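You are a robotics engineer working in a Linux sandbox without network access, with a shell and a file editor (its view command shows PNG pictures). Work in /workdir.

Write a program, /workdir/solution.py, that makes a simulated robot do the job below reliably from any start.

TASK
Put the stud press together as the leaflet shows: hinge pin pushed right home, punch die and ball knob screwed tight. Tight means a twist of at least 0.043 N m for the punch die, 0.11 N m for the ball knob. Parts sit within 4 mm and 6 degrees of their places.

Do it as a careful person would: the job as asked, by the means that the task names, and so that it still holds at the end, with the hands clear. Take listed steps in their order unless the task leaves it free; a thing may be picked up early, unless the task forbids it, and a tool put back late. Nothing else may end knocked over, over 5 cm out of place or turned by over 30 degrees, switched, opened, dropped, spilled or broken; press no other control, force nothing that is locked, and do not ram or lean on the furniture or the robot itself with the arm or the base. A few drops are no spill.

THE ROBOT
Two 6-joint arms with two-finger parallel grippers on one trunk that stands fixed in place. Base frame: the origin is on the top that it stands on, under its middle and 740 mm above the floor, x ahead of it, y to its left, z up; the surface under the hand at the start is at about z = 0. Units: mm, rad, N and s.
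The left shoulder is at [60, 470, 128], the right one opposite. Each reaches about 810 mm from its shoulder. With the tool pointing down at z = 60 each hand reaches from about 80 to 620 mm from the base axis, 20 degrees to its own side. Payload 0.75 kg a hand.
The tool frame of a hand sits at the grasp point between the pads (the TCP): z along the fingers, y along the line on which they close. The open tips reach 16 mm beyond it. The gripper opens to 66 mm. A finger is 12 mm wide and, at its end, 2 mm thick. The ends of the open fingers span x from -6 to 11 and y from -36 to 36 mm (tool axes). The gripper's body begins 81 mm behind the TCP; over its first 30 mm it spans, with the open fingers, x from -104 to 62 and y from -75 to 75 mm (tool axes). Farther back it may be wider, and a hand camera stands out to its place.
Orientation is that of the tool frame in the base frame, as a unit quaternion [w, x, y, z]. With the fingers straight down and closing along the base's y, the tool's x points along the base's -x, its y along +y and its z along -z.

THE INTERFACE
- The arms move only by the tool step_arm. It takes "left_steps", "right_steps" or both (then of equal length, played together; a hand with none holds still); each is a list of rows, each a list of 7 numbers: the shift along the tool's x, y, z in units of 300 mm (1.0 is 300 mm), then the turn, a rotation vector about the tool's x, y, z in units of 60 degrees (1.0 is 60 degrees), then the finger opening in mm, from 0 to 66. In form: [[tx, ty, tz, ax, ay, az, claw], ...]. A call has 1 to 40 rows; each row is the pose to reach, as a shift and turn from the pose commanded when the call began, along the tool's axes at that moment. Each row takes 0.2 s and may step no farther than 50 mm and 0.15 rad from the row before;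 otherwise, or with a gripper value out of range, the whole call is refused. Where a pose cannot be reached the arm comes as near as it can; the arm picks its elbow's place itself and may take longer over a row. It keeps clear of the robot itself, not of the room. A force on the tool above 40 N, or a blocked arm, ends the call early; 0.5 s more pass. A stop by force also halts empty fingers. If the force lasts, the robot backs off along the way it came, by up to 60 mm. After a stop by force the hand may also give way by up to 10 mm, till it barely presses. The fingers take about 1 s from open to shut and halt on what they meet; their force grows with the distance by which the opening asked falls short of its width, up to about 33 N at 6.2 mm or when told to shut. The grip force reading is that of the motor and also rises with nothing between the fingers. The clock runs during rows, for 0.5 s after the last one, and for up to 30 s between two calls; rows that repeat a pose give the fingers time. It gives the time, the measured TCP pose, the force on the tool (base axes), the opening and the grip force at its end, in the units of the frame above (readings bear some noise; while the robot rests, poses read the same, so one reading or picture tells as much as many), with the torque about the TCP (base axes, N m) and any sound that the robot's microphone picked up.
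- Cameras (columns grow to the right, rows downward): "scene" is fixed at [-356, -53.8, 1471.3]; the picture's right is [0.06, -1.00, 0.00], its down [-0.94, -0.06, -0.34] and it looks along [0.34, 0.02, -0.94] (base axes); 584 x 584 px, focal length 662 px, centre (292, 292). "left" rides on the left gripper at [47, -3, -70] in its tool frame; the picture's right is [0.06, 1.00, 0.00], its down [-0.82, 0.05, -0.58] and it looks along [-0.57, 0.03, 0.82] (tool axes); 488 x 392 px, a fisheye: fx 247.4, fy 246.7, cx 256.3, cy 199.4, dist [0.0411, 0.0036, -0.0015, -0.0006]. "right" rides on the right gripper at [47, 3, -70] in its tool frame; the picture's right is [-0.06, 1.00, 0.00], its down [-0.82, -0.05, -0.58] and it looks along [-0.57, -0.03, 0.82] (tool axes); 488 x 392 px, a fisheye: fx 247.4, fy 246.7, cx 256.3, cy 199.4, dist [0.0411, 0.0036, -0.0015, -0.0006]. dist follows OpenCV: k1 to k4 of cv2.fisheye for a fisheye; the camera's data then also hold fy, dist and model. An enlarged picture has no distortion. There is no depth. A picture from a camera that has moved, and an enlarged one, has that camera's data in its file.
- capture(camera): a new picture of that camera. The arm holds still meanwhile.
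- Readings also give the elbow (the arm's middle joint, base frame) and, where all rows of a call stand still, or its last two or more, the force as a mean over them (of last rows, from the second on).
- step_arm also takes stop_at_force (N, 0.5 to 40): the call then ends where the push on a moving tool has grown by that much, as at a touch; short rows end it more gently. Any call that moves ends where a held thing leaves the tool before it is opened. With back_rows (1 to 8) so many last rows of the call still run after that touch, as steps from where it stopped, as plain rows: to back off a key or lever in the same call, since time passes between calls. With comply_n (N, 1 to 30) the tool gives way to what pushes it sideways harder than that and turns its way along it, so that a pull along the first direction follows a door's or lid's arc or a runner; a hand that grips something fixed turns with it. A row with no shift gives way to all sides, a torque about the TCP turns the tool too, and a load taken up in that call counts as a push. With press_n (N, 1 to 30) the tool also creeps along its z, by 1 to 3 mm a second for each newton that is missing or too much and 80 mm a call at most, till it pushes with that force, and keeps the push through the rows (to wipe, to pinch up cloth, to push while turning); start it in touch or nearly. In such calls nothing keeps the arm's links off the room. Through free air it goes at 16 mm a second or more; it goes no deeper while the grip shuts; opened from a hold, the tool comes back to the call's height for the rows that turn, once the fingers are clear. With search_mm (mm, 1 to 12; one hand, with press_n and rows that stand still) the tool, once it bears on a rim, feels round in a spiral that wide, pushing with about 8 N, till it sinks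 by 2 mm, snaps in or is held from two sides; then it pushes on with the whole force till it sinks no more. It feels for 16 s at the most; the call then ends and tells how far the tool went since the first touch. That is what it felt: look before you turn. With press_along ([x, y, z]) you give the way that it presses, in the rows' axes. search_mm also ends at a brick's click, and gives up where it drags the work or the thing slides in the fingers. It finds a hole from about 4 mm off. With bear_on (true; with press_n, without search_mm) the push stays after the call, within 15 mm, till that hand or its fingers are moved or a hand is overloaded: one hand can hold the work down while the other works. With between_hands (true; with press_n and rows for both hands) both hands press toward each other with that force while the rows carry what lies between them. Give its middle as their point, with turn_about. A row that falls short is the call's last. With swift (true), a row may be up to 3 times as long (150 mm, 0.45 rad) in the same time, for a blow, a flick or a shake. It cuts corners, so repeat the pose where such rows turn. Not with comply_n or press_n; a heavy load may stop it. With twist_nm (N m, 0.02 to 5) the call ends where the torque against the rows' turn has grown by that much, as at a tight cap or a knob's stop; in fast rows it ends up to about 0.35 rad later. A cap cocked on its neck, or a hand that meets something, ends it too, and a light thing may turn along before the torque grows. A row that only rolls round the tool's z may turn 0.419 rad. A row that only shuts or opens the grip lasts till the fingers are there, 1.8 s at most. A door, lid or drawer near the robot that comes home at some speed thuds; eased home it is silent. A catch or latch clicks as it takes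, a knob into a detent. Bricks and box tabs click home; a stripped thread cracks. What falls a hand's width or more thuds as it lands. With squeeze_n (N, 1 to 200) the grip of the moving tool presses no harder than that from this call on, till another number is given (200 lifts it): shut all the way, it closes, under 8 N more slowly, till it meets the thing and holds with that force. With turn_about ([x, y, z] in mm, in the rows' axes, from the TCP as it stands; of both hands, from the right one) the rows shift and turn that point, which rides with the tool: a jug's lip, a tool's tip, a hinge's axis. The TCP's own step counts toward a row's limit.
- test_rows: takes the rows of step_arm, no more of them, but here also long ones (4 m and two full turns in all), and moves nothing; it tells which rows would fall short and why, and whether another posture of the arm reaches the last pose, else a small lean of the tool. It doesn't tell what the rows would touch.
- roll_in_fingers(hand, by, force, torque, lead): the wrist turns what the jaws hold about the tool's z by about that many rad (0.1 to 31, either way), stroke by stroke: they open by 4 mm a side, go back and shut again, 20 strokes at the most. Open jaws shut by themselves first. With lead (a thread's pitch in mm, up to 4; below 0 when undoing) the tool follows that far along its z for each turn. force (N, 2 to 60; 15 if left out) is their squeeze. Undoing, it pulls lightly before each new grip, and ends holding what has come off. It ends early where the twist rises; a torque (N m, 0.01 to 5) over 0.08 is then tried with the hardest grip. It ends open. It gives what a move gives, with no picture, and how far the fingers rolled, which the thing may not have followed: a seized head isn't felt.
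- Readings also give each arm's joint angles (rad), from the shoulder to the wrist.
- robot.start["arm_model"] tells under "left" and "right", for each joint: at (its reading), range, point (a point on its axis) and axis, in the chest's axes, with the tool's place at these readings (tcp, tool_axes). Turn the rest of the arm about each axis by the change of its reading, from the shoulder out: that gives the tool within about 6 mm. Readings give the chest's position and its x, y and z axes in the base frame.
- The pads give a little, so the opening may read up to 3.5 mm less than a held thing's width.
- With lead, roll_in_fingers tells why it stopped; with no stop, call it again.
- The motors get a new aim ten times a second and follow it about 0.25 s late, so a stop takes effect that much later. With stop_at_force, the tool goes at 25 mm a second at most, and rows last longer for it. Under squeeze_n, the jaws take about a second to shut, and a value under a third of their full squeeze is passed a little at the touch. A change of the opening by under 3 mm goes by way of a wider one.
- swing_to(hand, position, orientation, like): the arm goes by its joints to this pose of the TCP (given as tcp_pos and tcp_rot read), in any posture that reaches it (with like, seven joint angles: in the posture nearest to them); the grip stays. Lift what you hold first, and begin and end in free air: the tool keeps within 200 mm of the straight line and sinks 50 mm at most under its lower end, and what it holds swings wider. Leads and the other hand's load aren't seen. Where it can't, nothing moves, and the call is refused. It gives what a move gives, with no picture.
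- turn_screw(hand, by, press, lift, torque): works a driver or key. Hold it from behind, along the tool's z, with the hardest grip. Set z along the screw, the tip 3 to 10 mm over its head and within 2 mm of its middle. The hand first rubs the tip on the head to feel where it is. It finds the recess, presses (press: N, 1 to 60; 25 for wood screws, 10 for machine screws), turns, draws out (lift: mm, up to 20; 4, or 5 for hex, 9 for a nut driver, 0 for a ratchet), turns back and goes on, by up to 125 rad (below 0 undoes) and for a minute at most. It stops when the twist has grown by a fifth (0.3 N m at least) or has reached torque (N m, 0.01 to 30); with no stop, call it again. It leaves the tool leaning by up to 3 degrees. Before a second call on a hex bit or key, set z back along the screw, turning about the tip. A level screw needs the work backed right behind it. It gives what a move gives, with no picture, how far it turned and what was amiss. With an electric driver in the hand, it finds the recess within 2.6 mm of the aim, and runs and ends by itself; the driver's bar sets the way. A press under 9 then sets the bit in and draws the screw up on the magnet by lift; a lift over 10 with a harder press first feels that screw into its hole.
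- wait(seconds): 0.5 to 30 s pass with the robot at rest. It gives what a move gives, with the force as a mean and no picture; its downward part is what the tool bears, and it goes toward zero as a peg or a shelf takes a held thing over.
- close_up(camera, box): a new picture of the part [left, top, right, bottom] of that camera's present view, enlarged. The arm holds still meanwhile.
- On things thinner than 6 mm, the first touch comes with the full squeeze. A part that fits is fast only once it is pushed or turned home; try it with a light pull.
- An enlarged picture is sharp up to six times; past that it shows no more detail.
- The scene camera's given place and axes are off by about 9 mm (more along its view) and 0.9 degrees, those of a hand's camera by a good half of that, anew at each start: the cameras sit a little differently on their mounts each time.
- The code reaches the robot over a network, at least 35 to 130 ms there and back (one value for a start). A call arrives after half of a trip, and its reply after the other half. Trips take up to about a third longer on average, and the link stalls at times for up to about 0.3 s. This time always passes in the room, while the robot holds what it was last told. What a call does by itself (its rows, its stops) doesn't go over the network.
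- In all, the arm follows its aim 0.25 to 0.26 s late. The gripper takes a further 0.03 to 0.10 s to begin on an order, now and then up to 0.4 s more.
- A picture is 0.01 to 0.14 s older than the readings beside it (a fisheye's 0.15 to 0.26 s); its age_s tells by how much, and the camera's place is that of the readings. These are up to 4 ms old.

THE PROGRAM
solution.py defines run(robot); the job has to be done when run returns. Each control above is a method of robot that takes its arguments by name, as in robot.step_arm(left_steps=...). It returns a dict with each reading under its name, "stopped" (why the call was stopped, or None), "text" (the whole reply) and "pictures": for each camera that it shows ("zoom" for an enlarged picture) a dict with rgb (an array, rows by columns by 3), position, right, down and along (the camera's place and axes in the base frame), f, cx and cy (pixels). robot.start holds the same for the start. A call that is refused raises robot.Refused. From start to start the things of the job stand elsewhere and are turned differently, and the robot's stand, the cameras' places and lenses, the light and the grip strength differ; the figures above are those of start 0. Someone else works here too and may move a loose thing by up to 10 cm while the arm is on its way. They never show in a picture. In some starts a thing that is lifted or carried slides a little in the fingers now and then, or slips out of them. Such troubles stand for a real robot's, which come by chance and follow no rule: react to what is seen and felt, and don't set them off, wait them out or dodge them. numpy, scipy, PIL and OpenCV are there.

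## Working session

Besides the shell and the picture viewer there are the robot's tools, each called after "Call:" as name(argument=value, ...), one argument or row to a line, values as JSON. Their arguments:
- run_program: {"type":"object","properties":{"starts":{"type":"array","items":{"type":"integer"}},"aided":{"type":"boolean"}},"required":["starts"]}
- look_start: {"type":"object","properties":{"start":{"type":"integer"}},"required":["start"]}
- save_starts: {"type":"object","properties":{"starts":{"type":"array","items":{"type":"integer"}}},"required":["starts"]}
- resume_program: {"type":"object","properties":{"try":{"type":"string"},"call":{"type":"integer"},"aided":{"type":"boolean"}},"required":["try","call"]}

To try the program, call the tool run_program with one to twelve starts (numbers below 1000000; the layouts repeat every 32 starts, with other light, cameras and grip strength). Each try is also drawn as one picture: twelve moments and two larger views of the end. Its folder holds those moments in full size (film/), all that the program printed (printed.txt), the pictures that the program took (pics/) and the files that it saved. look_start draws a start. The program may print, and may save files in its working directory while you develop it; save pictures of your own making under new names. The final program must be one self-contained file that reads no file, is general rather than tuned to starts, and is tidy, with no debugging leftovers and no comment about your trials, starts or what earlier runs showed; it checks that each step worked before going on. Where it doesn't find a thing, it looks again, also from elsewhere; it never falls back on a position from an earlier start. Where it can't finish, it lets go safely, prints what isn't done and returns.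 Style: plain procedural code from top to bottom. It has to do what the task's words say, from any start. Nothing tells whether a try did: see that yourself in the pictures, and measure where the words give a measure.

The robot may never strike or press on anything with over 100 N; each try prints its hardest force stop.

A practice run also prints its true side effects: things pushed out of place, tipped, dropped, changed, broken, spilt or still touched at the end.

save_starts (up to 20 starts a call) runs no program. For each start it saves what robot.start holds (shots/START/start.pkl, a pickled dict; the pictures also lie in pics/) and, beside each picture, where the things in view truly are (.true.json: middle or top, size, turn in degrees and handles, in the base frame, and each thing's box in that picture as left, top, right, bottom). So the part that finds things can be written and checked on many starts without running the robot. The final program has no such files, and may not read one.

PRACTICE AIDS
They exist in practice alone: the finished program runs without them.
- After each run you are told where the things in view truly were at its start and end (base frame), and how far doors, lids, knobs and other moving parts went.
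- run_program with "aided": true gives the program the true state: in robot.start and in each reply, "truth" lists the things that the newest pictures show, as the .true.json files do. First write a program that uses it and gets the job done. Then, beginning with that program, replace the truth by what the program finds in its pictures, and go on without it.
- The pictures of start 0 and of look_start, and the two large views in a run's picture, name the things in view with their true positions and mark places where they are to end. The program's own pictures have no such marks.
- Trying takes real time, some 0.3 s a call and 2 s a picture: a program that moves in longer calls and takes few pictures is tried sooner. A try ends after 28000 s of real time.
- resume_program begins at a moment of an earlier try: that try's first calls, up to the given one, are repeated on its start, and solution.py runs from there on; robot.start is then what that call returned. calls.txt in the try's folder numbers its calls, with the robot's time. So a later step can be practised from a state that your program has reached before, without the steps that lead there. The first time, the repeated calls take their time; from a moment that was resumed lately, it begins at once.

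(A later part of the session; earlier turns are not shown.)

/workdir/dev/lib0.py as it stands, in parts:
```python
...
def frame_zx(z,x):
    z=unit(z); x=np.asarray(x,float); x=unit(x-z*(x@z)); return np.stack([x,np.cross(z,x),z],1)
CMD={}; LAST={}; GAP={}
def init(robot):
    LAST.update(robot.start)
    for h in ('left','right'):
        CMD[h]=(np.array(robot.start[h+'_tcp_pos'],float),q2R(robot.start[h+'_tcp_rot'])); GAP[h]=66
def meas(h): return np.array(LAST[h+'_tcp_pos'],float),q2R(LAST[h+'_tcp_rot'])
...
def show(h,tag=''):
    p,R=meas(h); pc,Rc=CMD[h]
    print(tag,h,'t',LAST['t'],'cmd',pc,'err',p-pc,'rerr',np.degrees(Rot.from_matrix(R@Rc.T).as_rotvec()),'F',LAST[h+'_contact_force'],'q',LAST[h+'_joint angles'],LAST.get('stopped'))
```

```bash
cd /workdir; cut -c1-260 runs/003_start0/printed.txt | grep -v "^\(chest\|right_\)" | head -110; ls runs/003_start0/pics | grep png | tr '\n' ' '
```

```text
/workdir/runs/003_start0 ['.link', 'solution.py', 'printed.txt', 'pics'] True
t: 1.8
left_tcp_pos: [248.7, 252.1, 327.3]
left_tcp_rot: [-0.003, 0.003, 1.0, 0.008]
left_contact_force: [-3.5, 4.9, -5.7]
left_torque: [0.05, 0.08, -0.12]
left_finger_gap: 65.9
left_finger_force: 0.0
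left_joint angles: [0.86, -0.176, 0.0, 1.429, -0.005, 1.904, 0.852]
left_elbow: [63.8, 464.8, 433.9]
left joints allow a turn about the tool's z of: [3.84, -2.094]
dict_keys(['stopped', 'text', 't', 'left_tcp_pos', 'left_tcp_rot', 'left_contact_force', 'left_torque', 'left_finger_gap', 'left_finger_force', 'left_joint angles', 'left_elbow', 'right_tcp_pos', 'right_tcp_rot', 'right_contact_force', 'right_torque', 'right_f
 left t 1.8 cmd [250. 250. 330.] err [-1.3  2.1 -2.7] rerr [ 0.92  0.34 -0.34] F [-3.5, 4.9, -5.7] q [0.86, -0.176, 0.0, 1.429, -0.005, 1.904, 0.852] None
0.9055259227752686
 left t 2.9 cmd [200. 250. 250.] err [ 3.2 -1.5 -0.7] rerr [ 0.69 -0.34 -0.23] F [2.9, -4.2, 3.5] q [1.005, -0.309, 0.0, 1.822, -0.009, 1.635, 1.0] None
 left t 3.7 cmd [201. 250. 250.] err [ 1.9 -1.4 -1.8] rerr [ 0.57 -0.34 -0.23] F [2.6, -5.3, 3.2] q [1.005, -0.311, 0.0, 1.827, -0.009, 1.63, 1.0] None
 left t 4.4 cmd [202. 250. 250.] err [ 0.9 -1.3 -1.9] rerr [ 0.57 -0.34 -0.23] F [2.8, -4.1, 3.2] q [1.005, -0.311, 0.0, 1.827, -0.01, 1.63, 1.0] None
 left t 5.2 cmd [203. 250. 250.] err [ 0.  -1.3 -1.9] rerr [ 0.57 -0.34 -0.23] F [1.0, -3.0, 2.3] q [1.005, -0.311, 0.0, 1.829, -0.01, 1.628, 1.0] None
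 left t 5.9 cmd [204. 250. 250.] err [-0.6 -0.9 -2.1] rerr [ 0.46 -0.34 -0.11] F [0.4, -2.1, 2.8] q [1.002, -0.311, 0.0, 1.829, -0.01, 1.628, 1.0] None
 left t 6.7 cmd [205. 250. 250.] err [-1.4 -0.8 -2.1] rerr [ 0.46 -0.34 -0.11] F [-1.6, -1.0, -0.9] q [1.002, -0.311, 0.0, 1.829, -0.01, 1.628, 0.998] None
 left t 7.4 cmd [206. 250. 250.] err [-1.6 -0.4 -1.9] rerr [ 0.46 -0.34  0.  ] F [-2.5, 0.1, -1.5] q [0.998, -0.311, 0.0, 1.829, -0.01, 1.628, 0.995] None
 left t 8.2 cmd [205. 250. 250.] err [-0.5 -0.4 -1.9] rerr [ 0.46 -0.34  0.  ] F [-0.3, -2.3, 1.4] q [0.998, -0.311, 0.0, 1.829, -0.01, 1.628, 0.997] None
 left t 8.9 cmd [204. 250. 250.] err [ 0.4 -0.4 -1.9] rerr [ 0.57 -0.34  0.  ] F [1.0, -0.6, 0.6] q [0.998, -0.311, 0.0, 1.829, -0.01, 1.628, 0.997] None
 left t 9.7 cmd [203. 250. 250.] err [ 1.4 -0.4 -1.9] rerr [ 0.57 -0.34  0.  ] F [1.7, -1.9, 0.7] q [0.998, -0.311, 0.0, 1.829, -0.01, 1.628, 0.997] None
 left t 10.5 cmd [202. 250. 250.] err [ 2.3 -0.3 -1.9] rerr [ 0.57 -0.34  0.  ] F [2.3, -2.2, 0.5] q [0.998, -0.311, 0.0, 1.829, -0.01, 1.628, 0.997] None
 left t 11.2 cmd [201. 250. 250.] err [ 2.8 -0.6 -2. ] rerr [ 0.57 -0.34 -0.11] F [4.2, -2.4, 2.0] q [1.0, -0.311, 0.0, 1.829, -0.01, 1.63, 0.997] None
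 left t 12.0 cmd [200. 250. 250.] err [ 2.9 -0.5 -1.3] rerr [ 0.46 -0.46 -0.11] F [4.2, -4.6, 3.1] q [1.004, -0.314, 0.0, 1.829, -0.01, 1.63, 1.0] None
 left t 12.7 cmd [199. 250. 250.] err [ 2.4 -1.  -1.9] rerr [ 0.57 -0.46 -0.23] F [3.0, -3.8, 3.9] q [1.009, -0.314, 0.0, 1.831, -0.01, 1.63, 1.005] None
 left t 13.5 cmd [198. 250. 250.] err [ 3.3 -0.9 -2. ] rerr [ 0.57 -0.34 -0.23] F [4.1, -3.8, 3.3] q [1.009, -0.314, 0.0, 1.831, -0.01, 1.63, 1.005] None
 left t 14.2 cmd [198. 250. 251.] err [ 3.1 -0.7 -2.7] rerr [ 0.57 -0.46 -0.23] F [4.4, -4.1, 1.9] q [1.009, -0.316, 0.0, 1.833, -0.01, 1.63, 1.005] None
 left t 15.0 cmd [198. 250. 252.] err [ 2.6 -0.2 -3.4] rerr [ 0.69 -0.34 -0.11] F [2.4, -1.6, -0.4] q [1.011, -0.316, 0.0, 1.833, -0.01, 1.634, 1.007] None
 left t 15.8 cmd [198. 250. 253.] err [ 1.5  0.2 -4.5] rerr [ 0.92 -0.23 -0.11] F [2.6, -2.0, -1.2] q [1.014, -0.316, 0.0, 1.833, -0.01, 1.639, 1.009] None
 left t 16.5 cmd [198. 250. 254.] err [ 1.   0.7 -5.6] rerr [ 1.15 -0.11 -0.11] F [0.6, 0.3, -2.7] q [1.014, -0.316, 0.0, 1.833, -0.01, 1.642, 1.011] None
 left t 17.3 cmd [198. 250. 255.] err [ 0.8  1.4 -6.3] rerr [ 1.26  0.   -0.11] F [0.4, 0.7, -4.3] q [1.014, -0.316, 0.0, 1.831, -0.01, 1.646, 1.011] None
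 left t 18.0 cmd [198. 250. 256.] err [ 0.5  1.3 -6. ] rerr [ 1.26  0.   -0.11] F [0.6, 1.1, -4.5] q [1.014, -0.318, 0.0, 1.827, -0.01, 1.649, 1.011] None
 left t 18.8 cmd [198. 250. 255.] err [ 0.5  1.3 -4.8] rerr [ 1.26  0.   -0.11] F [1.3, -0.5, -1.6] q [1.014, -0.318, 0.0, 1.827, -0.01, 1.649, 1.011] None
 left t 19.5 cmd [198. 250. 254.] err [ 0.7  0.9 -3.7] rerr [ 1.15 -0.11 -0.11] F [1.9, -1.0, -0.8] q [1.014, -0.318, 0.0, 1.827, -0.01, 1.648, 1.011] None
 left t 20.3 cmd [198. 250. 253.] err [ 1.6  0.  -2.8] rerr [ 0.8  -0.34 -0.11] F [2.5, -2.9, 2.3] q [1.014, -0.318, 0.0, 1.827, -0.01, 1.641, 1.011] None
 left t 21.0 cmd [198. 250. 252.] err [ 1.7 -0.8 -1.7] rerr [ 0.57 -0.34 -0.11] F [3.2, -3.4, 3.1] q [1.014, -0.318, 0.0, 1.827, -0.01, 1.637, 1.011] None
 left t 21.8 cmd [198. 250. 251.] err [ 1.8 -0.5 -1.9] rerr [ 0.57 -0.34 -0.23] F [3.3, -5.5, 3.1] q [1.014, -0.318, 0.0, 1.831, -0.01, 1.634, 1.011] None
 left t 22.5 cmd [198. 250. 250.] err [ 1.8 -1.  -1.8] rerr [ 0.46 -0.34 -0.23] F [3.5, -4.2, 4.0] q [1.014, -0.318, 0.0, 1.834, -0.01, 1.63, 1.011] None
 left t 23.3 cmd [198. 250. 249.] err [ 2.  -0.5 -1.9] rerr [ 0.57 -0.34 -0.23] F [3.9, -4.1, 3.7] q [1.014, -0.318, 0.0, 1.838, -0.01, 1.628, 1.011] None
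 left t 24.1 cmd [198. 250. 248.] err [ 1.7 -0.3 -2.1] rerr [ 0.69 -0.34 -0.23] F [2.3, -5.4, 4.0] q [1.014, -0.319, 0.0, 1.843, -0.01, 1.625, 1.011] None
 left t 24.8 cmd [198. 251. 248.] err [ 1.6 -1.2 -2.3] rerr [ 0.69 -0.34 -0.23] F [2.9, -4.3, 2.6] q [1.014, -0.319, 0.0, 1.843, -0.01, 1.625, 1.011] None
 left t 25.6 cmd [198. 252. 248.] err [ 1.1 -1.4 -1.6] rerr [ 0.57 -0.46 -0.23] F [2.9, -5.1, 3.5] q [1.014, -0.325, 0.0, 1.847, -0.01, 1.625, 1.011] None
 left t 26.3 cmd [198. 253. 248.] err [ 1.  -2.2 -1.9] rerr [ 0.57 -0.46 -0.23] F [1.3, -4.4, 2.8] q [1.014, -0.325, 0.0, 1.848, -0.01, 1.625, 1.011] None
 left t 27.1 cmd [198. 254. 248.] err [ 0.4 -2.2 -2.3] rerr [ 0.57 -0.46 -0.11] F [1.4, -4.7, 2.9] q [1.014, -0.326, 0.0, 1.85, -0.01, 1.625, 1.011] None
 left t 27.8 cmd [198. 255. 248.] err [ 0.  -1.7 -2.3] rerr [ 0.57 -0.34  0.  ] F [2.6, -4.9, 3.8] q [1.012, -0.332, 0.0, 1.855, -0.01, 1.625, 1.011] None
 left t 28.6 cmd [198. 256. 248.] err [ 0.3 -2.2 -2.3] rerr [ 0.57 -0.34  0.  ] F [1.7, -4.7, 1.1] q [1.011, -0.333, 0.0, 1.855, -0.01, 1.625, 1.007] None
 left t 29.3 cmd [198. 255. 248.] err [ 0.6 -1.3 -2.4] rerr [ 0.57 -0.34  0.  ] F [2.0, -5.1, 1.0] q [1.011, -0.333, 0.0, 1.855, -0.01, 1.625, 1.007] None
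 left t 30.1 cmd [198. 254. 248.] err [ 0.6 -0.2 -2.4] rerr [ 0.57 -0.34  0.  ] F [-0.2, -2.0, 0.0] q [1.009, -0.333, 0.0, 1.855, -0.01, 1.625, 1.007] None
 left t 30.9 cmd [198. 253. 248.] err [ 0.7  0.7 -2.4] rerr [ 0.57 -0.34  0.  ] F [0.3, 0.2, -1.0] q [1.009, -0.333, 0.0, 1.855, -0.01, 1.625, 1.007] None
 left t 31.6 cmd [198. 252. 248.] err [ 0.7  1.7 -2.4] rerr [ 0.57 -0.34  0.  ] F [-0.2, 0.9, -0.4] q [1.009, -0.333, 0.0, 1.855, -0.01, 1.625, 1.007] None
 left t 32.4 cmd [198. 251. 248.] err [ 0.7  2.7 -2.3] rerr [ 0.57 -0.34 -0.11] F [-0.8, 4.2, -2.0] q [1.009, -0.333, 0.0, 1.855, -0.01, 1.625, 1.007] None
 left t 33.1 cmd [198. 250. 248.] err [ 0.1  3.3 -2.7] rerr [ 0.69 -0.34 -0.11] F [-2.4, 4.7, -3.8] q [1.012, -0.33, 0.0, 1.855, -0.01, 1.625, 1.007] None
 left t 33.9 cmd [198. 249. 248.] err [-0.2  3.1 -3.3] rerr [ 0.8  -0.23 -0.11] F [-1.7, 4.9, -3.5] q [1.016, -0.326, 0.0, 1.855, -0.01, 1.625, 1.012] None
 left t 34.6 cmd [198. 248. 248.] err [-0.1  3.8 -3.4] rerr [ 0.8  -0.23 -0.11] F [-1.7, 4.5, -4.1] q [1.016, -0.326, 0.0, 1.854, -0.01, 1.625, 1.012] None
23.03321886062622
 left t 38.2 cmd [198. 248. 248.] err [ 0.2  3.2 -3.2] rerr [ 0.8  -0.34 -0.11] F [-1.8, 4.4, -3.3] q [1.016, -0.325, 0.0, 1.852, -0.01, 1.625, 1.012] None
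taken dict_keys(['stopped', 'text', 'taken', 'truth', 'pictures'])
26.487713098526
t: 40.8
left_tcp_pos: [199.5, 147.7, 323.5]
left_tcp_rot: [0.412, 0.571, 0.572, -0.42]
left_contact_force: [2.9, -4.2, 3.3]
left_torque: [0.08, 0.04, -0.05]
left_finger_gap: 65.9
left_finger_force: 0.0
left_joint angles: [0.752, -0.546, 0.0, 2.218, 1.239, 0.834, -1.41]
left_elbow: [-17.0, 541.8, 415.0]
 left t 40.8 cmd [200. 150. 330.] err [-0.5 -2.3 -6.5] rerr [ 1.2   0.57 -0.32] F [2.9, -4.2, 3.3] q [0.752, -0.546, 0.0, 2.218, 1.239, 0.834, -1.41] None
t: 43.7
left_tcp_pos: [199.6, 148.2, 323.3]
left_tcp_rot: [0.412, 0.571, 0.572, -0.42]
left_contact_force: [2.1, -3.2, 2.7]
left_torque: [0.06, 0.02, -0.03]
left_finger_gap: 65.9
left_finger_force: 0.0
left_joint angles: [0.75, -0.548, 0.0, 2.22, 1.239, 0.834, -1.412]
left_elbow: [-17.0, 541.8, 415.0]
 right t 43.7 cmd [ 200. -100.  330.] err [ 3.5  1.1 -7.5] rerr [-1.15  0.   -0.23] F [4.3, 3.3, 1.4] q [0.878, -0.391, 0.0, 2.307, 1.936, 0.75, 1.073] None
33.790560722351074
{'stopped': None, 'text': 'left hand would fall short: row 2, 3 (row 2: the arm would meet the other arm; short by 143.0 mm and 0.0 rad; no clear posture reaches the last pose from here)', 'left hand would fall short': 'row 2, 3 (row 2: the arm would meet the 
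000_left.png 000_right.png 000_scene.png 053_left.png 057_left.png 058_right.png 059_scene.png 
```

```bash
cd /workdir; cat > dev/mont.py <<'EOF'
#!/usr/bin/env python3
"""mont.py out cols [scale] files... : contact sheet with file names"""
import sys,os
from PIL import Image, ImageDraw
out=sys.argv[1]; cols=int(sys.argv[2]); sc=float(sys.argv[3]); fs=sys.argv[4:]
ims=[Image.open(f).convert('RGB') for f in fs]
ims=[i.resize((int(i.width*sc),int(i.height*sc)),Image.LANCZOS) for i in ims]
w=max(i.width for i in ims); h=max(i.height for i in ims)
W=Image.new('RGB',(cols*w,((len(ims)+cols-1)//cols)*h))
for k,(i,f) in enumerate(zip(ims,fs)):
    ImageDraw.Draw(i).text((3,3),os.path.basename(f)[:-4],fill=(255,255,0)); W.paste(i,((k%cols)*w,(k//cols)*h))
W.save(out)
EOF
cd runs/003_start0/pics; python3 /workdir/dev/mont.py /tmp/m.png 2 1.3 053_left.png 057_left.png 058_right.png 059_scene.png
```

```text
(no output)
```

View /tmp/m.png

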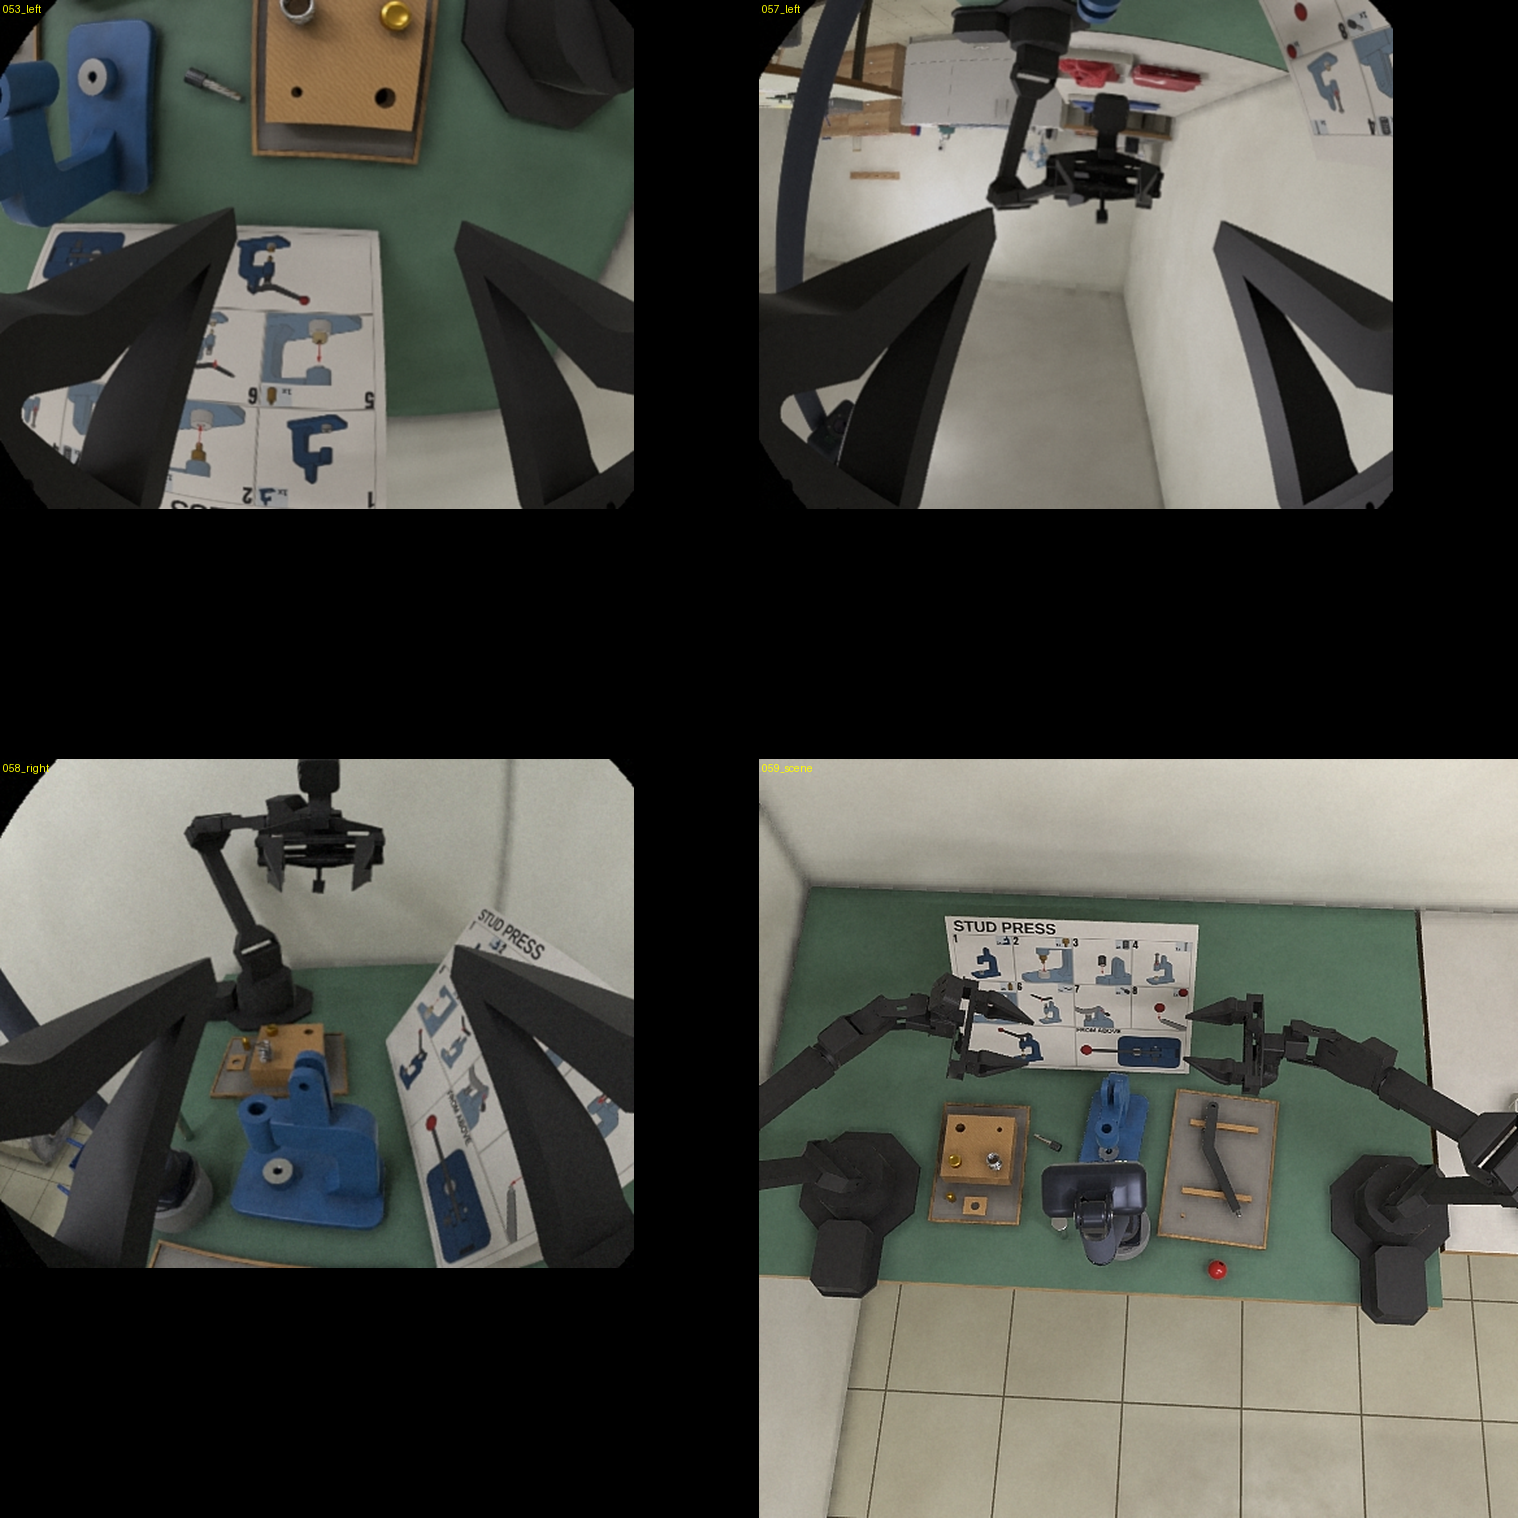

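```bash
cd /workdir; cat >> dev/lib0.py <<'EOF'
L1,L2,L3,OFF=305.9,299.9,199.8,0.1961
LO=np.array([-3.05,-1.81,0.04,-3.05,-1.83,-3.05]); HI=np.array([3.05,1.22,3.10,3.05,2.19,3.05])
SH={'left':np.array([60,470,128.]),'right':np.array([60,-470,128.])}
SG={'left':np.array([-1,1,1,-1,1,-1.]),'right':np.ones(6)}
def Rz(a): c,s=np.cos(a),np.sin(a); return np.array([[c,-s,0],[s,c,0],[0,0,1]])
def Ry(a): c,s=np.cos(a),np.sin(a); return np.array([[c,0,s],[0,1,0],[-s,0,c]])
def Rx(a): c,s=np.cos(a),np.sin(a); return np.array([[1,0,0],[0,c,-s],[0,s,c]])
def fk(h,a):
    R0=Rz(a[0]); E=SH[h]+R0@Ry(a[1]+OFF)@[0,0,L1]; R3=R0@Ry(a[1]+a[2]); W=E+R3[:,2]*L2
    R=R3@Rz(a[3])@Ry(a[4])@Rz(a[5]); return W+R[:,2]*L3,R,E,W
def ik(h,p,R):
    d=np.asarray(p)-L3*R[:,2]-SH[h]; D=np.linalg.norm(d)
    if D>L1+L2-1 or D<30: return []
    a0=np.arctan2(d[1],d[0]); ph=np.arctan2(np.hypot(d[0],d[1]),d[2])
    t1=ph-np.arccos((L1*L1+D*D-L2*L2)/(2*L1*D)); t2=ph+np.arccos((L2*L2+D*D-L1*L1)/(2*L2*D))
    M=(Rz(a0)@Ry(t2)).T@R; b=np.arccos(np.clip(M[2,2],-1,1)); out=[]
    for s in (1,-1):
        a=np.array([a0,t1-OFF,t2-t1+OFF,np.arctan2(s*M[1,2],s*M[0,2]),s*b,np.arctan2(s*M[2,1],-s*M[2,0])])
        if (a>LO).all() and (a<HI).all(): out.append(a)
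    return out
def joints(h,r=None): return np.delete(np.array((r or LAST)[h+'_joint angles']),2)*SG[h]
def like(h,a): return [float(x) for x in np.insert(a*SG[h],2,0)]
CAMP=np.array([47,0,-70.]); CAMA=np.radians(35)
def look_pose(c,t,up):
    """tool pose with camera at c looking at t; up=+1: camera above fingers"""
    Rc=frame_zx(np.subtract(t,c),up if np.ndim(up) else [0,0,up]); R=Rc@Ry(CAMA)
    return np.asarray(c)-R@CAMP,R
SHOTS=[]
def shot(robot,cam,box=None,tag=''):
    r=robot.capture(camera=cam) if box is None else robot.close_up(camera=cam,box=[float(b) for b in box])
    pic=r['pictures'][cam if box is None else 'zoom']
    SHOTS.append(dict(cam=cam,pic=pic,tag=tag,box=box,truth=r.get('truth'),read={k:v for k,v in LAST.items() if k not in('pictures','text','truth')},cmd=dict(CMD)))
    return pic
def dump(): pickle.dump(SHOTS,open('shots.pkl','wb'))
def jmove(robot,h,a,gap=None):
    """joint-space line as rows"""
    p0,R0=CMD[h]; a0=min(ik(h,p0,R0),key=lambda x:np.abs(x-joints(h)).max())
    if gap is not None: GAP[h]=gap
    n=2
    while True:
        P=[fk(h,a0+(a-a0)*k/n)[:2] for k in range(n+1)]
        if all(np.linalg.norm(P[k][0]-P[k+1][0])<48 and Rot.from_matrix(P[k][1].T@P[k+1][1]).magnitude()<0.145 for k in range(n)): break
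        n+=1
    for i in range(1,n+1,40):
        p0,R0=CMD[h]
        rows=[[*map(float,R0.T@(p-p0)/300),*map(float,Rot.from_matrix(R0.T@R).as_rotvec()/(np.pi/3)),GAP[h]] for p,R in P[i:i+40]]
        r=robot.step_arm(**{h+'_steps':rows}); LAST.update(r); CMD[h]=P[min(i+39,n)]
    return r
EOF
cat dev/lib0.py > solution.py; cat >> solution.py <<'EOF'
def run(robot):
    init(robot)
    rng=np.random.default_rng(1)
    for b in ([140,115,345,245],[120,255,240,375],[205,235,315,345],[280,250,430,410]): shot(robot,'scene',b)
    for h,s in (('left',1),('right',-1)):
        home=joints(h); poses=[]
        while len(poses)<26:
            c=np.array([rng.uniform(60,300),s*rng.uniform(40,330),rng.uniform(180,420)])
            t=np.array([rng.uniform(300,400),rng.uniform(0,170),rng.uniform(60,130)])
            p,R=look_pose(c,t,rng.choice([-1,1])); R=R@Rz(rng.uniform(-.5,.5)); p=c-R@CAMP
            pts=[p+R@np.array(v) for v in [(0,36,16),(0,-36,16),(-104,75,-81),(-104,-75,-81),(62,75,-81),(62,-75,-81),(0,0,-240),(-104,0,-130)]]
            if any(q[2]<(270 if abs(q[1]-20)<130 else 130) or q[0]>360 or np.hypot(q[0],q[1])<100 or q[1]>620 for q in pts): continue
            so=[a for a in ik(h,p,R) if a[4]>0.3 and abs(a[3])<2.2]
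            if so: poses.append(so[0])
        cur=home
        while poses:
            k=int(np.argmin([np.abs(a-cur).sum() for a in poses])); cur=poses.pop(k)
            r=jmove(robot,h,cur); show(h); print('   fkerr',fk(h,joints(h))[0]-meas(h)[0],joints(h)-cur)
            if r['stopped']: dump(); return
            shot(robot,h)
        jmove(robot,h,home)
    dump()
EOF
```

```text
(no output)
```

Call:
run_program(
  starts=[0,32,64],
  aided=true,
)

```text
start 0: the program ran to its end; ended at 39 s after 46 calls; force stops 0; side effects: none; picture: runs/004_start0/film.png
truly, at the start (base frame, mm): stud press frame middle [172.0, 24.0, 105.0], turned -98.0 degrees; cup die middle [100.0, 295.0, 46.0], turned -90.0 degrees; return spring middle [100.0, 225.0, 61.0], turned -90.0 degrees; ram middle [-11.0, 99.0, 48.0], turned 8.0 degrees; press lever middle [138.0, -178.0, 23.0], turned -77.0 degrees; hinge pin middle [160.0, 144.0, 7.0], turned 156.0 degrees; punch die middle [44.0, 302.0, 21.0], turned -42.0 degrees; ball knob middle [-62.0, -168.0, 15.0], turned 93.0 degrees; die tray middle [115.0, 260.0, 29.0], turned -90.0 degrees; stud press leaflet middle [403.0, 102.0, 133.0], turned -90.0 degrees
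truly, at the end (base frame, mm): stud press frame middle [172.0, 24.0, 105.0], turned -98.0 degrees; cup die middle [100.0, 295.0, 46.0], turned -90.0 degrees; return spring middle [100.0, 225.0, 61.0], turned -90.0 degrees; ram middle [-11.0, 99.0, 48.0], turned 8.0 degrees; press lever middle [138.0, -178.0, 23.0], turned -77.0 degrees; hinge pin middle [160.0, 144.0, 7.0], turned 156.0 degrees; punch die middle [44.0, 302.0, 21.0], turned -42.0 degrees; ball knob middle [-62.0, -168.0, 15.0], turned 93.0 degrees; stud press leaflet middle [403.0, 102.0, 133.0], turned -90.0 degrees; die tray middle [115.0, 260.0, 29.0], turned -90.0 degrees
16] None
   fkerr [-0.38 -0.11  0.04] [-0.01 -0.01  0.03  0.01 -0.01  0.01]
 left t 15.7 cmd [141.48 165.11 313.42] err [-0.88  1.39 -5.22] rerr [ 1.16 -0.46 -0.29] F [-0.3, 5.5, -4.5] q [1.457, -0.192, 0.0, 1.534, -0.234, 1.707, 1.0] None
   fkerr [0.27 0.13 0.03] [-0.01  0.    0.02  0.01  0.   -0.  ]
 left t 16.7 cmd [120.61 207.75 342.66] err [ 0.69 -1.65 -8.66] rerr [ 1.36 -0.73  0.53] F [-0.2, 1.2, -4.2] q [1.511, -0.283, 0.0, 1.529, -0.237, 1.84, 0.918] None
   fkerr [-0.2   0.03  0.06] [-0.01  0.01  0.02  0.01 -0.01 -0.01]
 left t 18.4 cmd [146.45 190.48 304.28] err [-1.15 -0.08  0.82] rerr [ 0.38 -0.9  -0.82] F [0.5, 0.4, 2.3] q [1.36, -0.23, 0.0, 1.567, -0.127, 1.752, 1.438] None
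   fkerr [ 0.04 -0.25  0.12] [-0.01  0.   -0.    0.02  0.    0.  ]
 left t 19.4 cmd [140.8  175.36 309.72] err [ 0.4   2.24 -5.82] rerr [ 1.24 -0.66 -0.34] F [-0.3, 6.2, -5.8] q [1.388, -0.173, 0.0, 1.515, -0.134, 1.784, 1.557] None
   fkerr [-0.67  0.3  -0.13] [-0.01 -0.    0.02  0.01 -0.    0.  ]
 left t 20.6 cmd [170.39  66.98 301.97] err [-0.99  1.42 -6.17] rerr [ 1.3  -0.56 -0.47] F [-1.7, 9.3, -6.0] q [1.381, 0.223, 0.0, 1.058, -0.164, 1.841, 1.7] None
   fkerr [-0.22 -0.07  0.04] [-0.01  0.    0.02  0.01 -0.    0.  ]
 left t 22.0 cmd [207.95  74.87 340.7 ] err [-0.75 -1.47 -4.3 ] rerr [ 1.13 -0.79  0.72] F [-4.6, 10.6, -9.9] q [1.211, 0.384, 0.0, 0.656, 0.009, 2.119, 1.225] None
   fkerr [ 0.23  0.31 -0.49] [-0.01  0.01  0.01  0.02  0.   -0.01]
 left t 25.8 cmd [281.17 215.42 341.39] err [ 0.53 -1.52 -2.39] rerr [ 1.08 -0.87 -0.8 ] F [4.3, -1.7, 3.6] q [0.417, -0.522, 0.0, 2.054, 0.995, 1.04, 1.667] None
   fkerr [-0.05 -0.16  0.6 ] [-0.01  0.01 -0.01  0.02  0.    0.01]
 left t 27.6 cmd [292.25 258.23 310.48] err [ 0.25 -1.43 -0.68] rerr [ 0.95 -0.69 -0.62] F [4.9, -2.1, 1.8] q [0.248, -0.663, 0.0, 2.335, 1.255, 0.911, 2.145] None
   fkerr [-0.26 -0.4  -0.09] [-0.01  0.01 -0.01  0.01 -0.    0.01]
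 left t 37.6 cmd [265.19 220.14 331.32] err [ 0.81  0.76 -9.62] rerr [0.9  0.49 0.41] F [1.0, -0.4, -2.7] q [0.836, -0.728, 0.0, 2.238, 0.141, 0.524, -2.869] None
   fkerr [ 0.05  0.11 -0.12] [-0.01  0.    0.02  0.03 -0.01 -0.03]
 left t 39.2 cmd [231.22 236.   333.28] err [ 7.88 -0.3  -5.38] rerr [0.27 1.32 1.74] F [1.6, 3.9, -1.6] q [0.949, -0.838, 0.0, 2.276, -0.086, 0.572, -2.826] stopped in row 2 (left hand): the arm was blocked (upper arm on something outside); the commanded pose is now the measured one
   fkerr [0.23 0.01 0.26] [ 0.02  0.02 -0.    0.01 -0.01 -0.03]

start 32: the program ran to its end; ended at 40 s after 46 calls; force stops 0; side effects: none; picture: runs/004_start32/film.png
truly, at the start (base frame, mm): stud press frame middle [172.0, 24.0, 105.0], turned -98.0 degrees; cup die middle [100.0, 295.0, 46.0], turned -90.0 degrees; return spring middle [100.0, 225.0, 61.0], turned -90.0 degrees; press lever middle [138.0, -178.0, 23.0], turned -77.0 degrees; hinge pin middle [160.0, 144.0, 7.0], turned 156.0 degrees; punch die middle [44.0, 302.0, 21.0], turned -42.0 degrees; ball knob middle [-62.0, -168.0, 15.0], turned 93.0 degrees; stud press leaflet middle [403.0, 102.0, 133.0], turned -90.0 degrees; die tray middle [115.0, 260.0, 29.0], turned -90.0 degrees
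truly, at the end (base frame, mm): stud press frame middle [172.0, 24.0, 105.0], turned -98.0 degrees; cup die middle [100.0, 295.0, 46.0], turned -90.0 degrees; return spring middle [100.0, 225.0, 61.0], turned -90.0 degrees; ram middle [-11.0, 99.0, 48.0], turned 8.0 degrees; press lever middle [138.0, -178.0, 23.0], turned -77.0 degrees; hinge pin middle [160.0, 144.0, 7.0], turned 156.0 degrees; punch die middle [44.0, 302.0, 21.0], turned -42.0 degrees; ball knob middle [-62.0, -168.0, 15.0], turned 93.0 degrees; stud press leaflet middle [403.0, 102.0, 133.0], turned -90.0 degrees; die tray middle [115.0, 260.0, 29.0], turned -90.0 degrees
.922] None
   fkerr [ 0.51  0.12 -0.37] [-0.01 -0.01  0.02  0.01 -0.01  0.  ]
 left t 15.8 cmd [141.48 165.11 313.42] err [-1.28  1.99 -3.12] rerr [ 0.71 -0.25 -0.12] F [0.0, 6.0, -5.7] q [1.457, -0.197, 0.0, 1.532, -0.23, 1.707, 1.004] None
   fkerr [-0.17  0.06 -0.08] [-0.01 -0.    0.01  0.01  0.   -0.01]
 left t 16.8 cmd [120.61 207.75 342.66] err [ 1.09 -2.35 -6.36] rerr [ 1.12 -0.66  0.76] F [0.4, 0.2, -4.5] q [1.51, -0.281, 0.0, 1.52, -0.237, 1.843, 0.918] None
   fkerr [-0.33  0.09 -0.17] [-0.01  0.01  0.01  0.01 -0.   -0.01]
 left t 18.9 cmd [146.45 190.48 304.28] err [-1.75 -0.38  1.92] rerr [ 0.12 -0.69 -0.61] F [0.1, -1.7, 3.7] q [1.358, -0.232, 0.0, 1.566, -0.122, 1.752, 1.442] None
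   fkerr [ 0.2   0.21 -0.22] [-0.01 -0.   -0.    0.01  0.   -0.  ]
 left t 19.9 cmd [140.8  175.36 309.72] err [-0.1   1.54 -3.32] rerr [ 0.64 -0.6  -0.04] F [-0.6, 7.0, -5.0] q [1.388, -0.176, 0.0, 1.51, -0.131, 1.78, 1.562] None
   fkerr [-0.55 -0.01 -0.3 ] [-0.01 -0.    0.02  0.01 -0.   -0.  ]
 left t 21.1 cmd [170.39  66.98 301.97] err [-1.89  0.62 -2.97] rerr [ 1.03 -0.27 -0.74] F [-1.8, 8.6, -6.1] q [1.379, 0.227, 0.0, 1.04, -0.157, 1.852, 1.696] None
   fkerr [0.18 0.17 0.14] [-0.01  0.    0.    0.01  0.01  0.01]
 left t 22.5 cmd [207.95  74.87 340.7 ] err [-0.35 -1.07 -2.2 ] rerr [ 0.68 -0.56  0.61] F [-3.7, 11.9, -10.5] q [1.21, 0.382, 0.0, 0.649, 0.016, 2.119, 1.223] None
   fkerr [-0.92 -0.27  0.05] [-0.01  0.01 -0.    0.01  0.   -0.01]
 left t 26.3 cmd [281.17 215.42 341.39] err [-0.27 -1.62 -1.39] rerr [ 0.82 -0.77 -0.8 ] F [4.5, -2.2, 2.8] q [0.415, -0.524, 0.0, 2.056, 1.002, 1.04, 1.665] None
   fkerr [0.43 0.04 0.42] [-0.01  0.01 -0.01  0.01  0.    0.01]
 left t 28.1 cmd [292.25 258.23 310.48] err [-0.25 -1.33  0.22] rerr [ 0.33 -0.99 -0.48] F [4.6, -1.0, 3.0] q [0.246, -0.668, 0.0, 2.34, 1.269, 0.908, 2.136] None
   fkerr [-0.06 -0.18  0.47] [-0.01  0.   -0.   -0.   -0.    0.02]
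 left t 38.1 cmd [265.19 220.14 331.32] err [ 0.21  0.86 -8.92] rerr [0.62 0.79 0.29] F [0.2, -0.4, -3.6] q [0.831, -0.73, 0.0, 2.236, 0.161, 0.527, -2.883] None
   fkerr [0.01 0.05 0.55] [-0.    0.    0.02  0.01 -0.   -0.01]
 left t 39.5 cmd [231.22 236.   333.28] err [ 6.48 -1.4  -3.38] rerr [-0.29  1.39  1.26] F [0.7, 3.4, -1.9] q [0.946, -0.841, 0.0, 2.276, -0.059, 0.567, -2.848] stopped in row 2 (left hand): the arm was blocked (upper arm on something outside); the commanded pose is now the measured one
   fkerr [-0.16  0.04 -0.16] [ 0.02  0.02 -0.   -0.02 -0.01 -0.01]

start 64: the program ran to its end; ended at 43 s after 46 calls; force stops 0; side effects: none; picture: runs/004_start64/film.png
truly, at the start (base frame, mm): stud press frame middle [172.0, 24.0, 105.0], turned -98.0 degrees; cup die middle [100.0, 295.0, 46.0], turned -90.0 degrees; return spring middle [100.0, 225.0, 61.0], turned -90.0 degrees; ram middle [-11.0, 99.0, 48.0], turned 8.0 degrees; press lever middle [138.0, -178.0, 23.0], turned -77.0 degrees; hinge pin middle [160.0, 144.0, 7.0], turned 156.0 degrees; punch die middle [44.0, 302.0, 21.0], turned -42.0 degrees; ball knob middle [-62.0, -168.0, 15.0], turned 93.0 degrees; stud press leaflet middle [403.0, 102.0, 133.0], turned -90.0 degrees; die tray middle [115.0, 260.0, 29.0], turned -90.0 degrees
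truly, at the end (base frame, mm): stud press frame middle [172.0, 24.0, 105.0], turned -98.0 degrees; cup die middle [100.0, 295.0, 46.0], turned -90.0 degrees; return spring middle [100.0, 225.0, 61.0], turned -90.0 degrees; ram middle [-11.0, 99.0, 48.0], turned 8.0 degrees; press lever middle [138.0, -178.0, 23.0], turned -77.0 degrees; hinge pin middle [160.0, 144.0, 7.0], turned 156.0 degrees; punch die middle [44.0, 302.0, 21.0], turned -42.0 degrees; ball knob middle [-62.0, -168.0, 15.0], turned 93.0 degrees; stud press leaflet middle [403.0, 102.0, 133.0], turned -90.0 degrees; die tray middle [115.0, 260.0, 29.0], turned -90.0 degrees

   fkerr [-0.03  0.16  0.03] [-0.01 -0.01  0.02  0.01 -0.01 -0.  ]
 left t 18.1 cmd [141.48 165.11 313.42] err [-0.68  2.19 -2.92] rerr [ 0.72 -0.25 -0.23] F [0.4, 5.9, -6.0] q [1.454, -0.199, 0.0, 1.532, -0.229, 1.705, 0.995] None
   fkerr [-0.03  0.03  0.34] [-0.   -0.    0.01  0.01  0.    0.  ]
 left t 19.3 cmd [120.61 207.75 342.66] err [ 0.69 -1.15 -6.26] rerr [ 1.06 -0.54  0.49] F [0.9, -0.1, -3.4] q [1.508, -0.284, 0.0, 1.522, -0.234, 1.845, 0.915] None
   fkerr [-0.06  0.15 -0.21] [-0.    0.01  0.01  0.01 -0.   -0.01]
 left t 21.1 cmd [146.45 190.48 304.28] err [-1.25  0.12  1.82] rerr [ 0.04 -0.93 -0.95] F [0.1, -0.6, 4.2] q [1.358, -0.236, 0.0, 1.569, -0.124, 1.749, 1.435] None
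   fkerr [-0.01  0.29  0.22] [-0.01 -0.   -0.    0.01  0.    0.01]
 left t 22.3 cmd [140.8  175.36 309.72] err [-0.3   1.44 -4.02] rerr [ 0.77 -0.59 -0.37] F [-0.6, 6.4, -4.8] q [1.388, -0.173, 0.0, 1.508, -0.131, 1.782, 1.557] None
   fkerr [-0.29 -0.3   0.07] [-0.01 -0.    0.01  0.01 -0.    0.  ]
 left t 23.7 cmd [170.39  66.98 301.97] err [-2.29  2.42 -2.57] rerr [ 0.93 -0.4  -0.63] F [-1.4, 8.9, -6.9] q [1.381, 0.218, 0.0, 1.051, -0.161, 1.848, 1.698] None
   fkerr [0.18 0.24 0.42] [-0.01 -0.    0.02  0.01  0.    0.01]
 left t 25.3 cmd [207.95  74.87 340.7 ] err [-3.75 -0.07 -2.5 ] rerr [ 0.79 -0.91  0.49] F [-3.8, 10.2, -10.1] q [1.218, 0.367, 0.0, 0.675, 0.009, 2.107, 1.225] None
   fkerr [-0.27 -0.17 -0.02] [-0.02 -0.01  0.02  0.02 -0.01 -0.01]
 left t 29.4 cmd [281.17 215.42 341.39] err [ 0.33 -0.72 -0.39] rerr [ 0.5  -0.9  -0.86] F [4.4, -3.0, 4.0] q [0.41, -0.525, 0.0, 2.056, 1.005, 1.044, 1.66] None
   fkerr [ 0.03  0.05 -0.08] [-0.    0.01 -0.01  0.01  0.    0.02]
 left t 31.4 cmd [292.25 258.23 310.48] err [-0.75 -0.73 -0.38] rerr [ 0.48 -0.82 -0.64] F [4.3, -2.1, 2.4] q [0.241, -0.667, 0.0, 2.34, 1.264, 0.916, 2.138] None
   fkerr [ 0.19 -0.01 -0.12] [-0.    0.   -0.    0.    0.    0.02]
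 left t 41.8 cmd [265.19 220.14 331.32] err [-0.29  0.96 -8.92] rerr [0.68 0.93 0.27] F [0.6, 1.1, -3.7] q [0.834, -0.731, 0.0, 2.236, 0.157, 0.529, -2.876] None
   fkerr [-0.23 -0.16  0.45] [-0.    0.    0.02  0.01 -0.   -0.02]
 left t 43.2 cmd [231.22 236.   333.28] err [ 8.18  0.3  -3.68] rerr [-0.6   1.46  2.05] F [2.3, 3.9, -1.3] q [0.942, -0.843, 0.0, 2.278, -0.075, 0.565, -2.826] stopped in row 2 (left hand): the arm was blocked (upper arm on something outside); the commanded pose is now the measured one
   fkerr [0.24 0.32 0.25] [ 0.03  0.02  0.   -0.   -0.01 -0.03]
```

```bash
cd /workdir; ls runs; head -20 runs/004_start0/printed.txt | cut -c1-250
```

```text
002_start0
003_start0
004_start0
004_start32
004_start64
 left t 2.0 cmd [189.2  291.38 349.72] err [ 1.5  -0.28 -0.42] rerr [ 0.44 -0.49  0.19] F [2.6, -2.3, 4.9] q [0.934, -0.501, 0.0, 1.642, 0.007, 1.796, 0.375] None
   fkerr [-0.16  0.09 -0.17] [-0.01  0.   -0.    0.01  0.   -0.  ]
 left t 3.5 cmd [126.4  278.45 333.1 ] err [0.6  0.05 0.5 ] rerr [-0.18 -0.65  0.63] F [0.3, -0.7, 3.4] q [1.295, -0.494, 0.0, 1.682, -0.066, 1.881, 0.253] None
   fkerr [ 0.28 -0.17 -0.05] [-0.01 -0.    0.    0.01 -0.   -0.01]
 left t 4.7 cmd [192.25 212.09 273.92] err [-1.95  0.61  2.28] rerr [ 0.14 -0.78 -0.63] F [0.7, 0.0, 3.3] q [1.171, -0.3, 0.0, 1.731, -0.099, 1.597, 0.349] None
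   fkerr [-0.11 -0.08  0.29] [-0.01 -0.01 -0.    0.01  0.01 -0.  ]
 left t 5.9 cmd [231.16 187.77 222.51] err [-1.46 -0.07  1.89] rerr [ 0.55 -0.55 -0.66] F [0.4, -2.2, 3.5] q [1.14, -0.295, 0.0, 1.936, -0.195, 1.206, 0.593] None
   fkerr [-0.19  0.08 -0.7 ] [-0.01 -0.   -0.    0.01  0.01  0.  ]
 left t 6.9 cmd [178.39 243.21 234.71] err [ 0.91 -1.71 -1.01] rerr [ 0.7  -0.31 -0.18] F [2.8, -3.4, 2.6] q [1.365, -0.586, 0.0, 2.162, -0.38, 1.236, 0.84] None
   fkerr [-0.03 -0.32  0.1 ] [-0.    0.01 -0.01  0.01  0.    0.  ]
 left t 7.9 cmd [162.21 232.07 222.05] err [ 1.79  1.03 -1.55] rerr [ 0.91 -0.8   0.31] F [1.0, -4.9, 3.2] q [1.401, -0.606, 0.0, 2.22, -0.351, 1.157, 0.862] None
   fkerr [0.34 0.58 0.01] [-0.01  0.01  0.    0.02  0.01 -0.01]
 left t 9.3 cmd [153.15 195.53 184.54] err [1.65 1.77 0.66] rerr [ 0.14 -0.13  0.86] F [0.5, -0.5, 3.9] q [1.494, -0.517, 0.0, 2.313, -0.475, 0.937, 0.585] None
   fkerr [ 0.03 -0.03  0.14] [-0.   -0.   -0.    0.01  0.01 -0.01]
 left t 10.3 cmd [142.55 240.21 185.59] err [ 1.55 -1.11 -1.49] rerr [ 0.45 -0.57  0.05] F [2.2, -4.1, 2.5] q [1.59, -0.677, 0.0, 2.424, -0.543, 1.031, 0.616] None
   fkerr [0.04 0.11 0.07] [ 0.    0.01  0.    0.01 -0.   -0.  ]
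 left t 12.1 cmd [175.05 232.94 169.28] err [-0.45  0.26  0.82] rerr [ 0.36 -0.81 -0.27] F [-0.1, -0.5, 3.9] q [1.431, -0.658, 0.0, 2.485, -0.567, 0.843, 1.134] None
   fkerr [-0.36 -0.06  0.34] [-0.01 -0.   -0.    0.02  0.01 -0.01]
 left t 13.1 cmd [235.35 257.37 183.67] err [-1.55  5.33 -6.47] rerr [ 1.2  -0.22  0.28] F [-2.9, 3.2, -3.2] q [0.88, -0.651, 0.0, 2.423, -0.012, 0.78, 0.084] None
   fkerr [-0.12 -0.14 -0.4 ] [-0.01 -0.01  0.02  0.03  0.   -0.02]
```

```bash
cd /workdir/runs/004_start0; ls film; python3 /workdir/dev/mont.py /tmp/m.png 5 0.8 $(ls pics/*_left.png | tail -20); cp film/11* /tmp/f.png
```

```text
00_0s.png
01_6s.png
02_6s.png
03_12s.png
04_12s.png
05_18s.png
06_18s.png
07_26s.png
08_26s.png
09_36s.png
10_36s.png
11_39s.png
```

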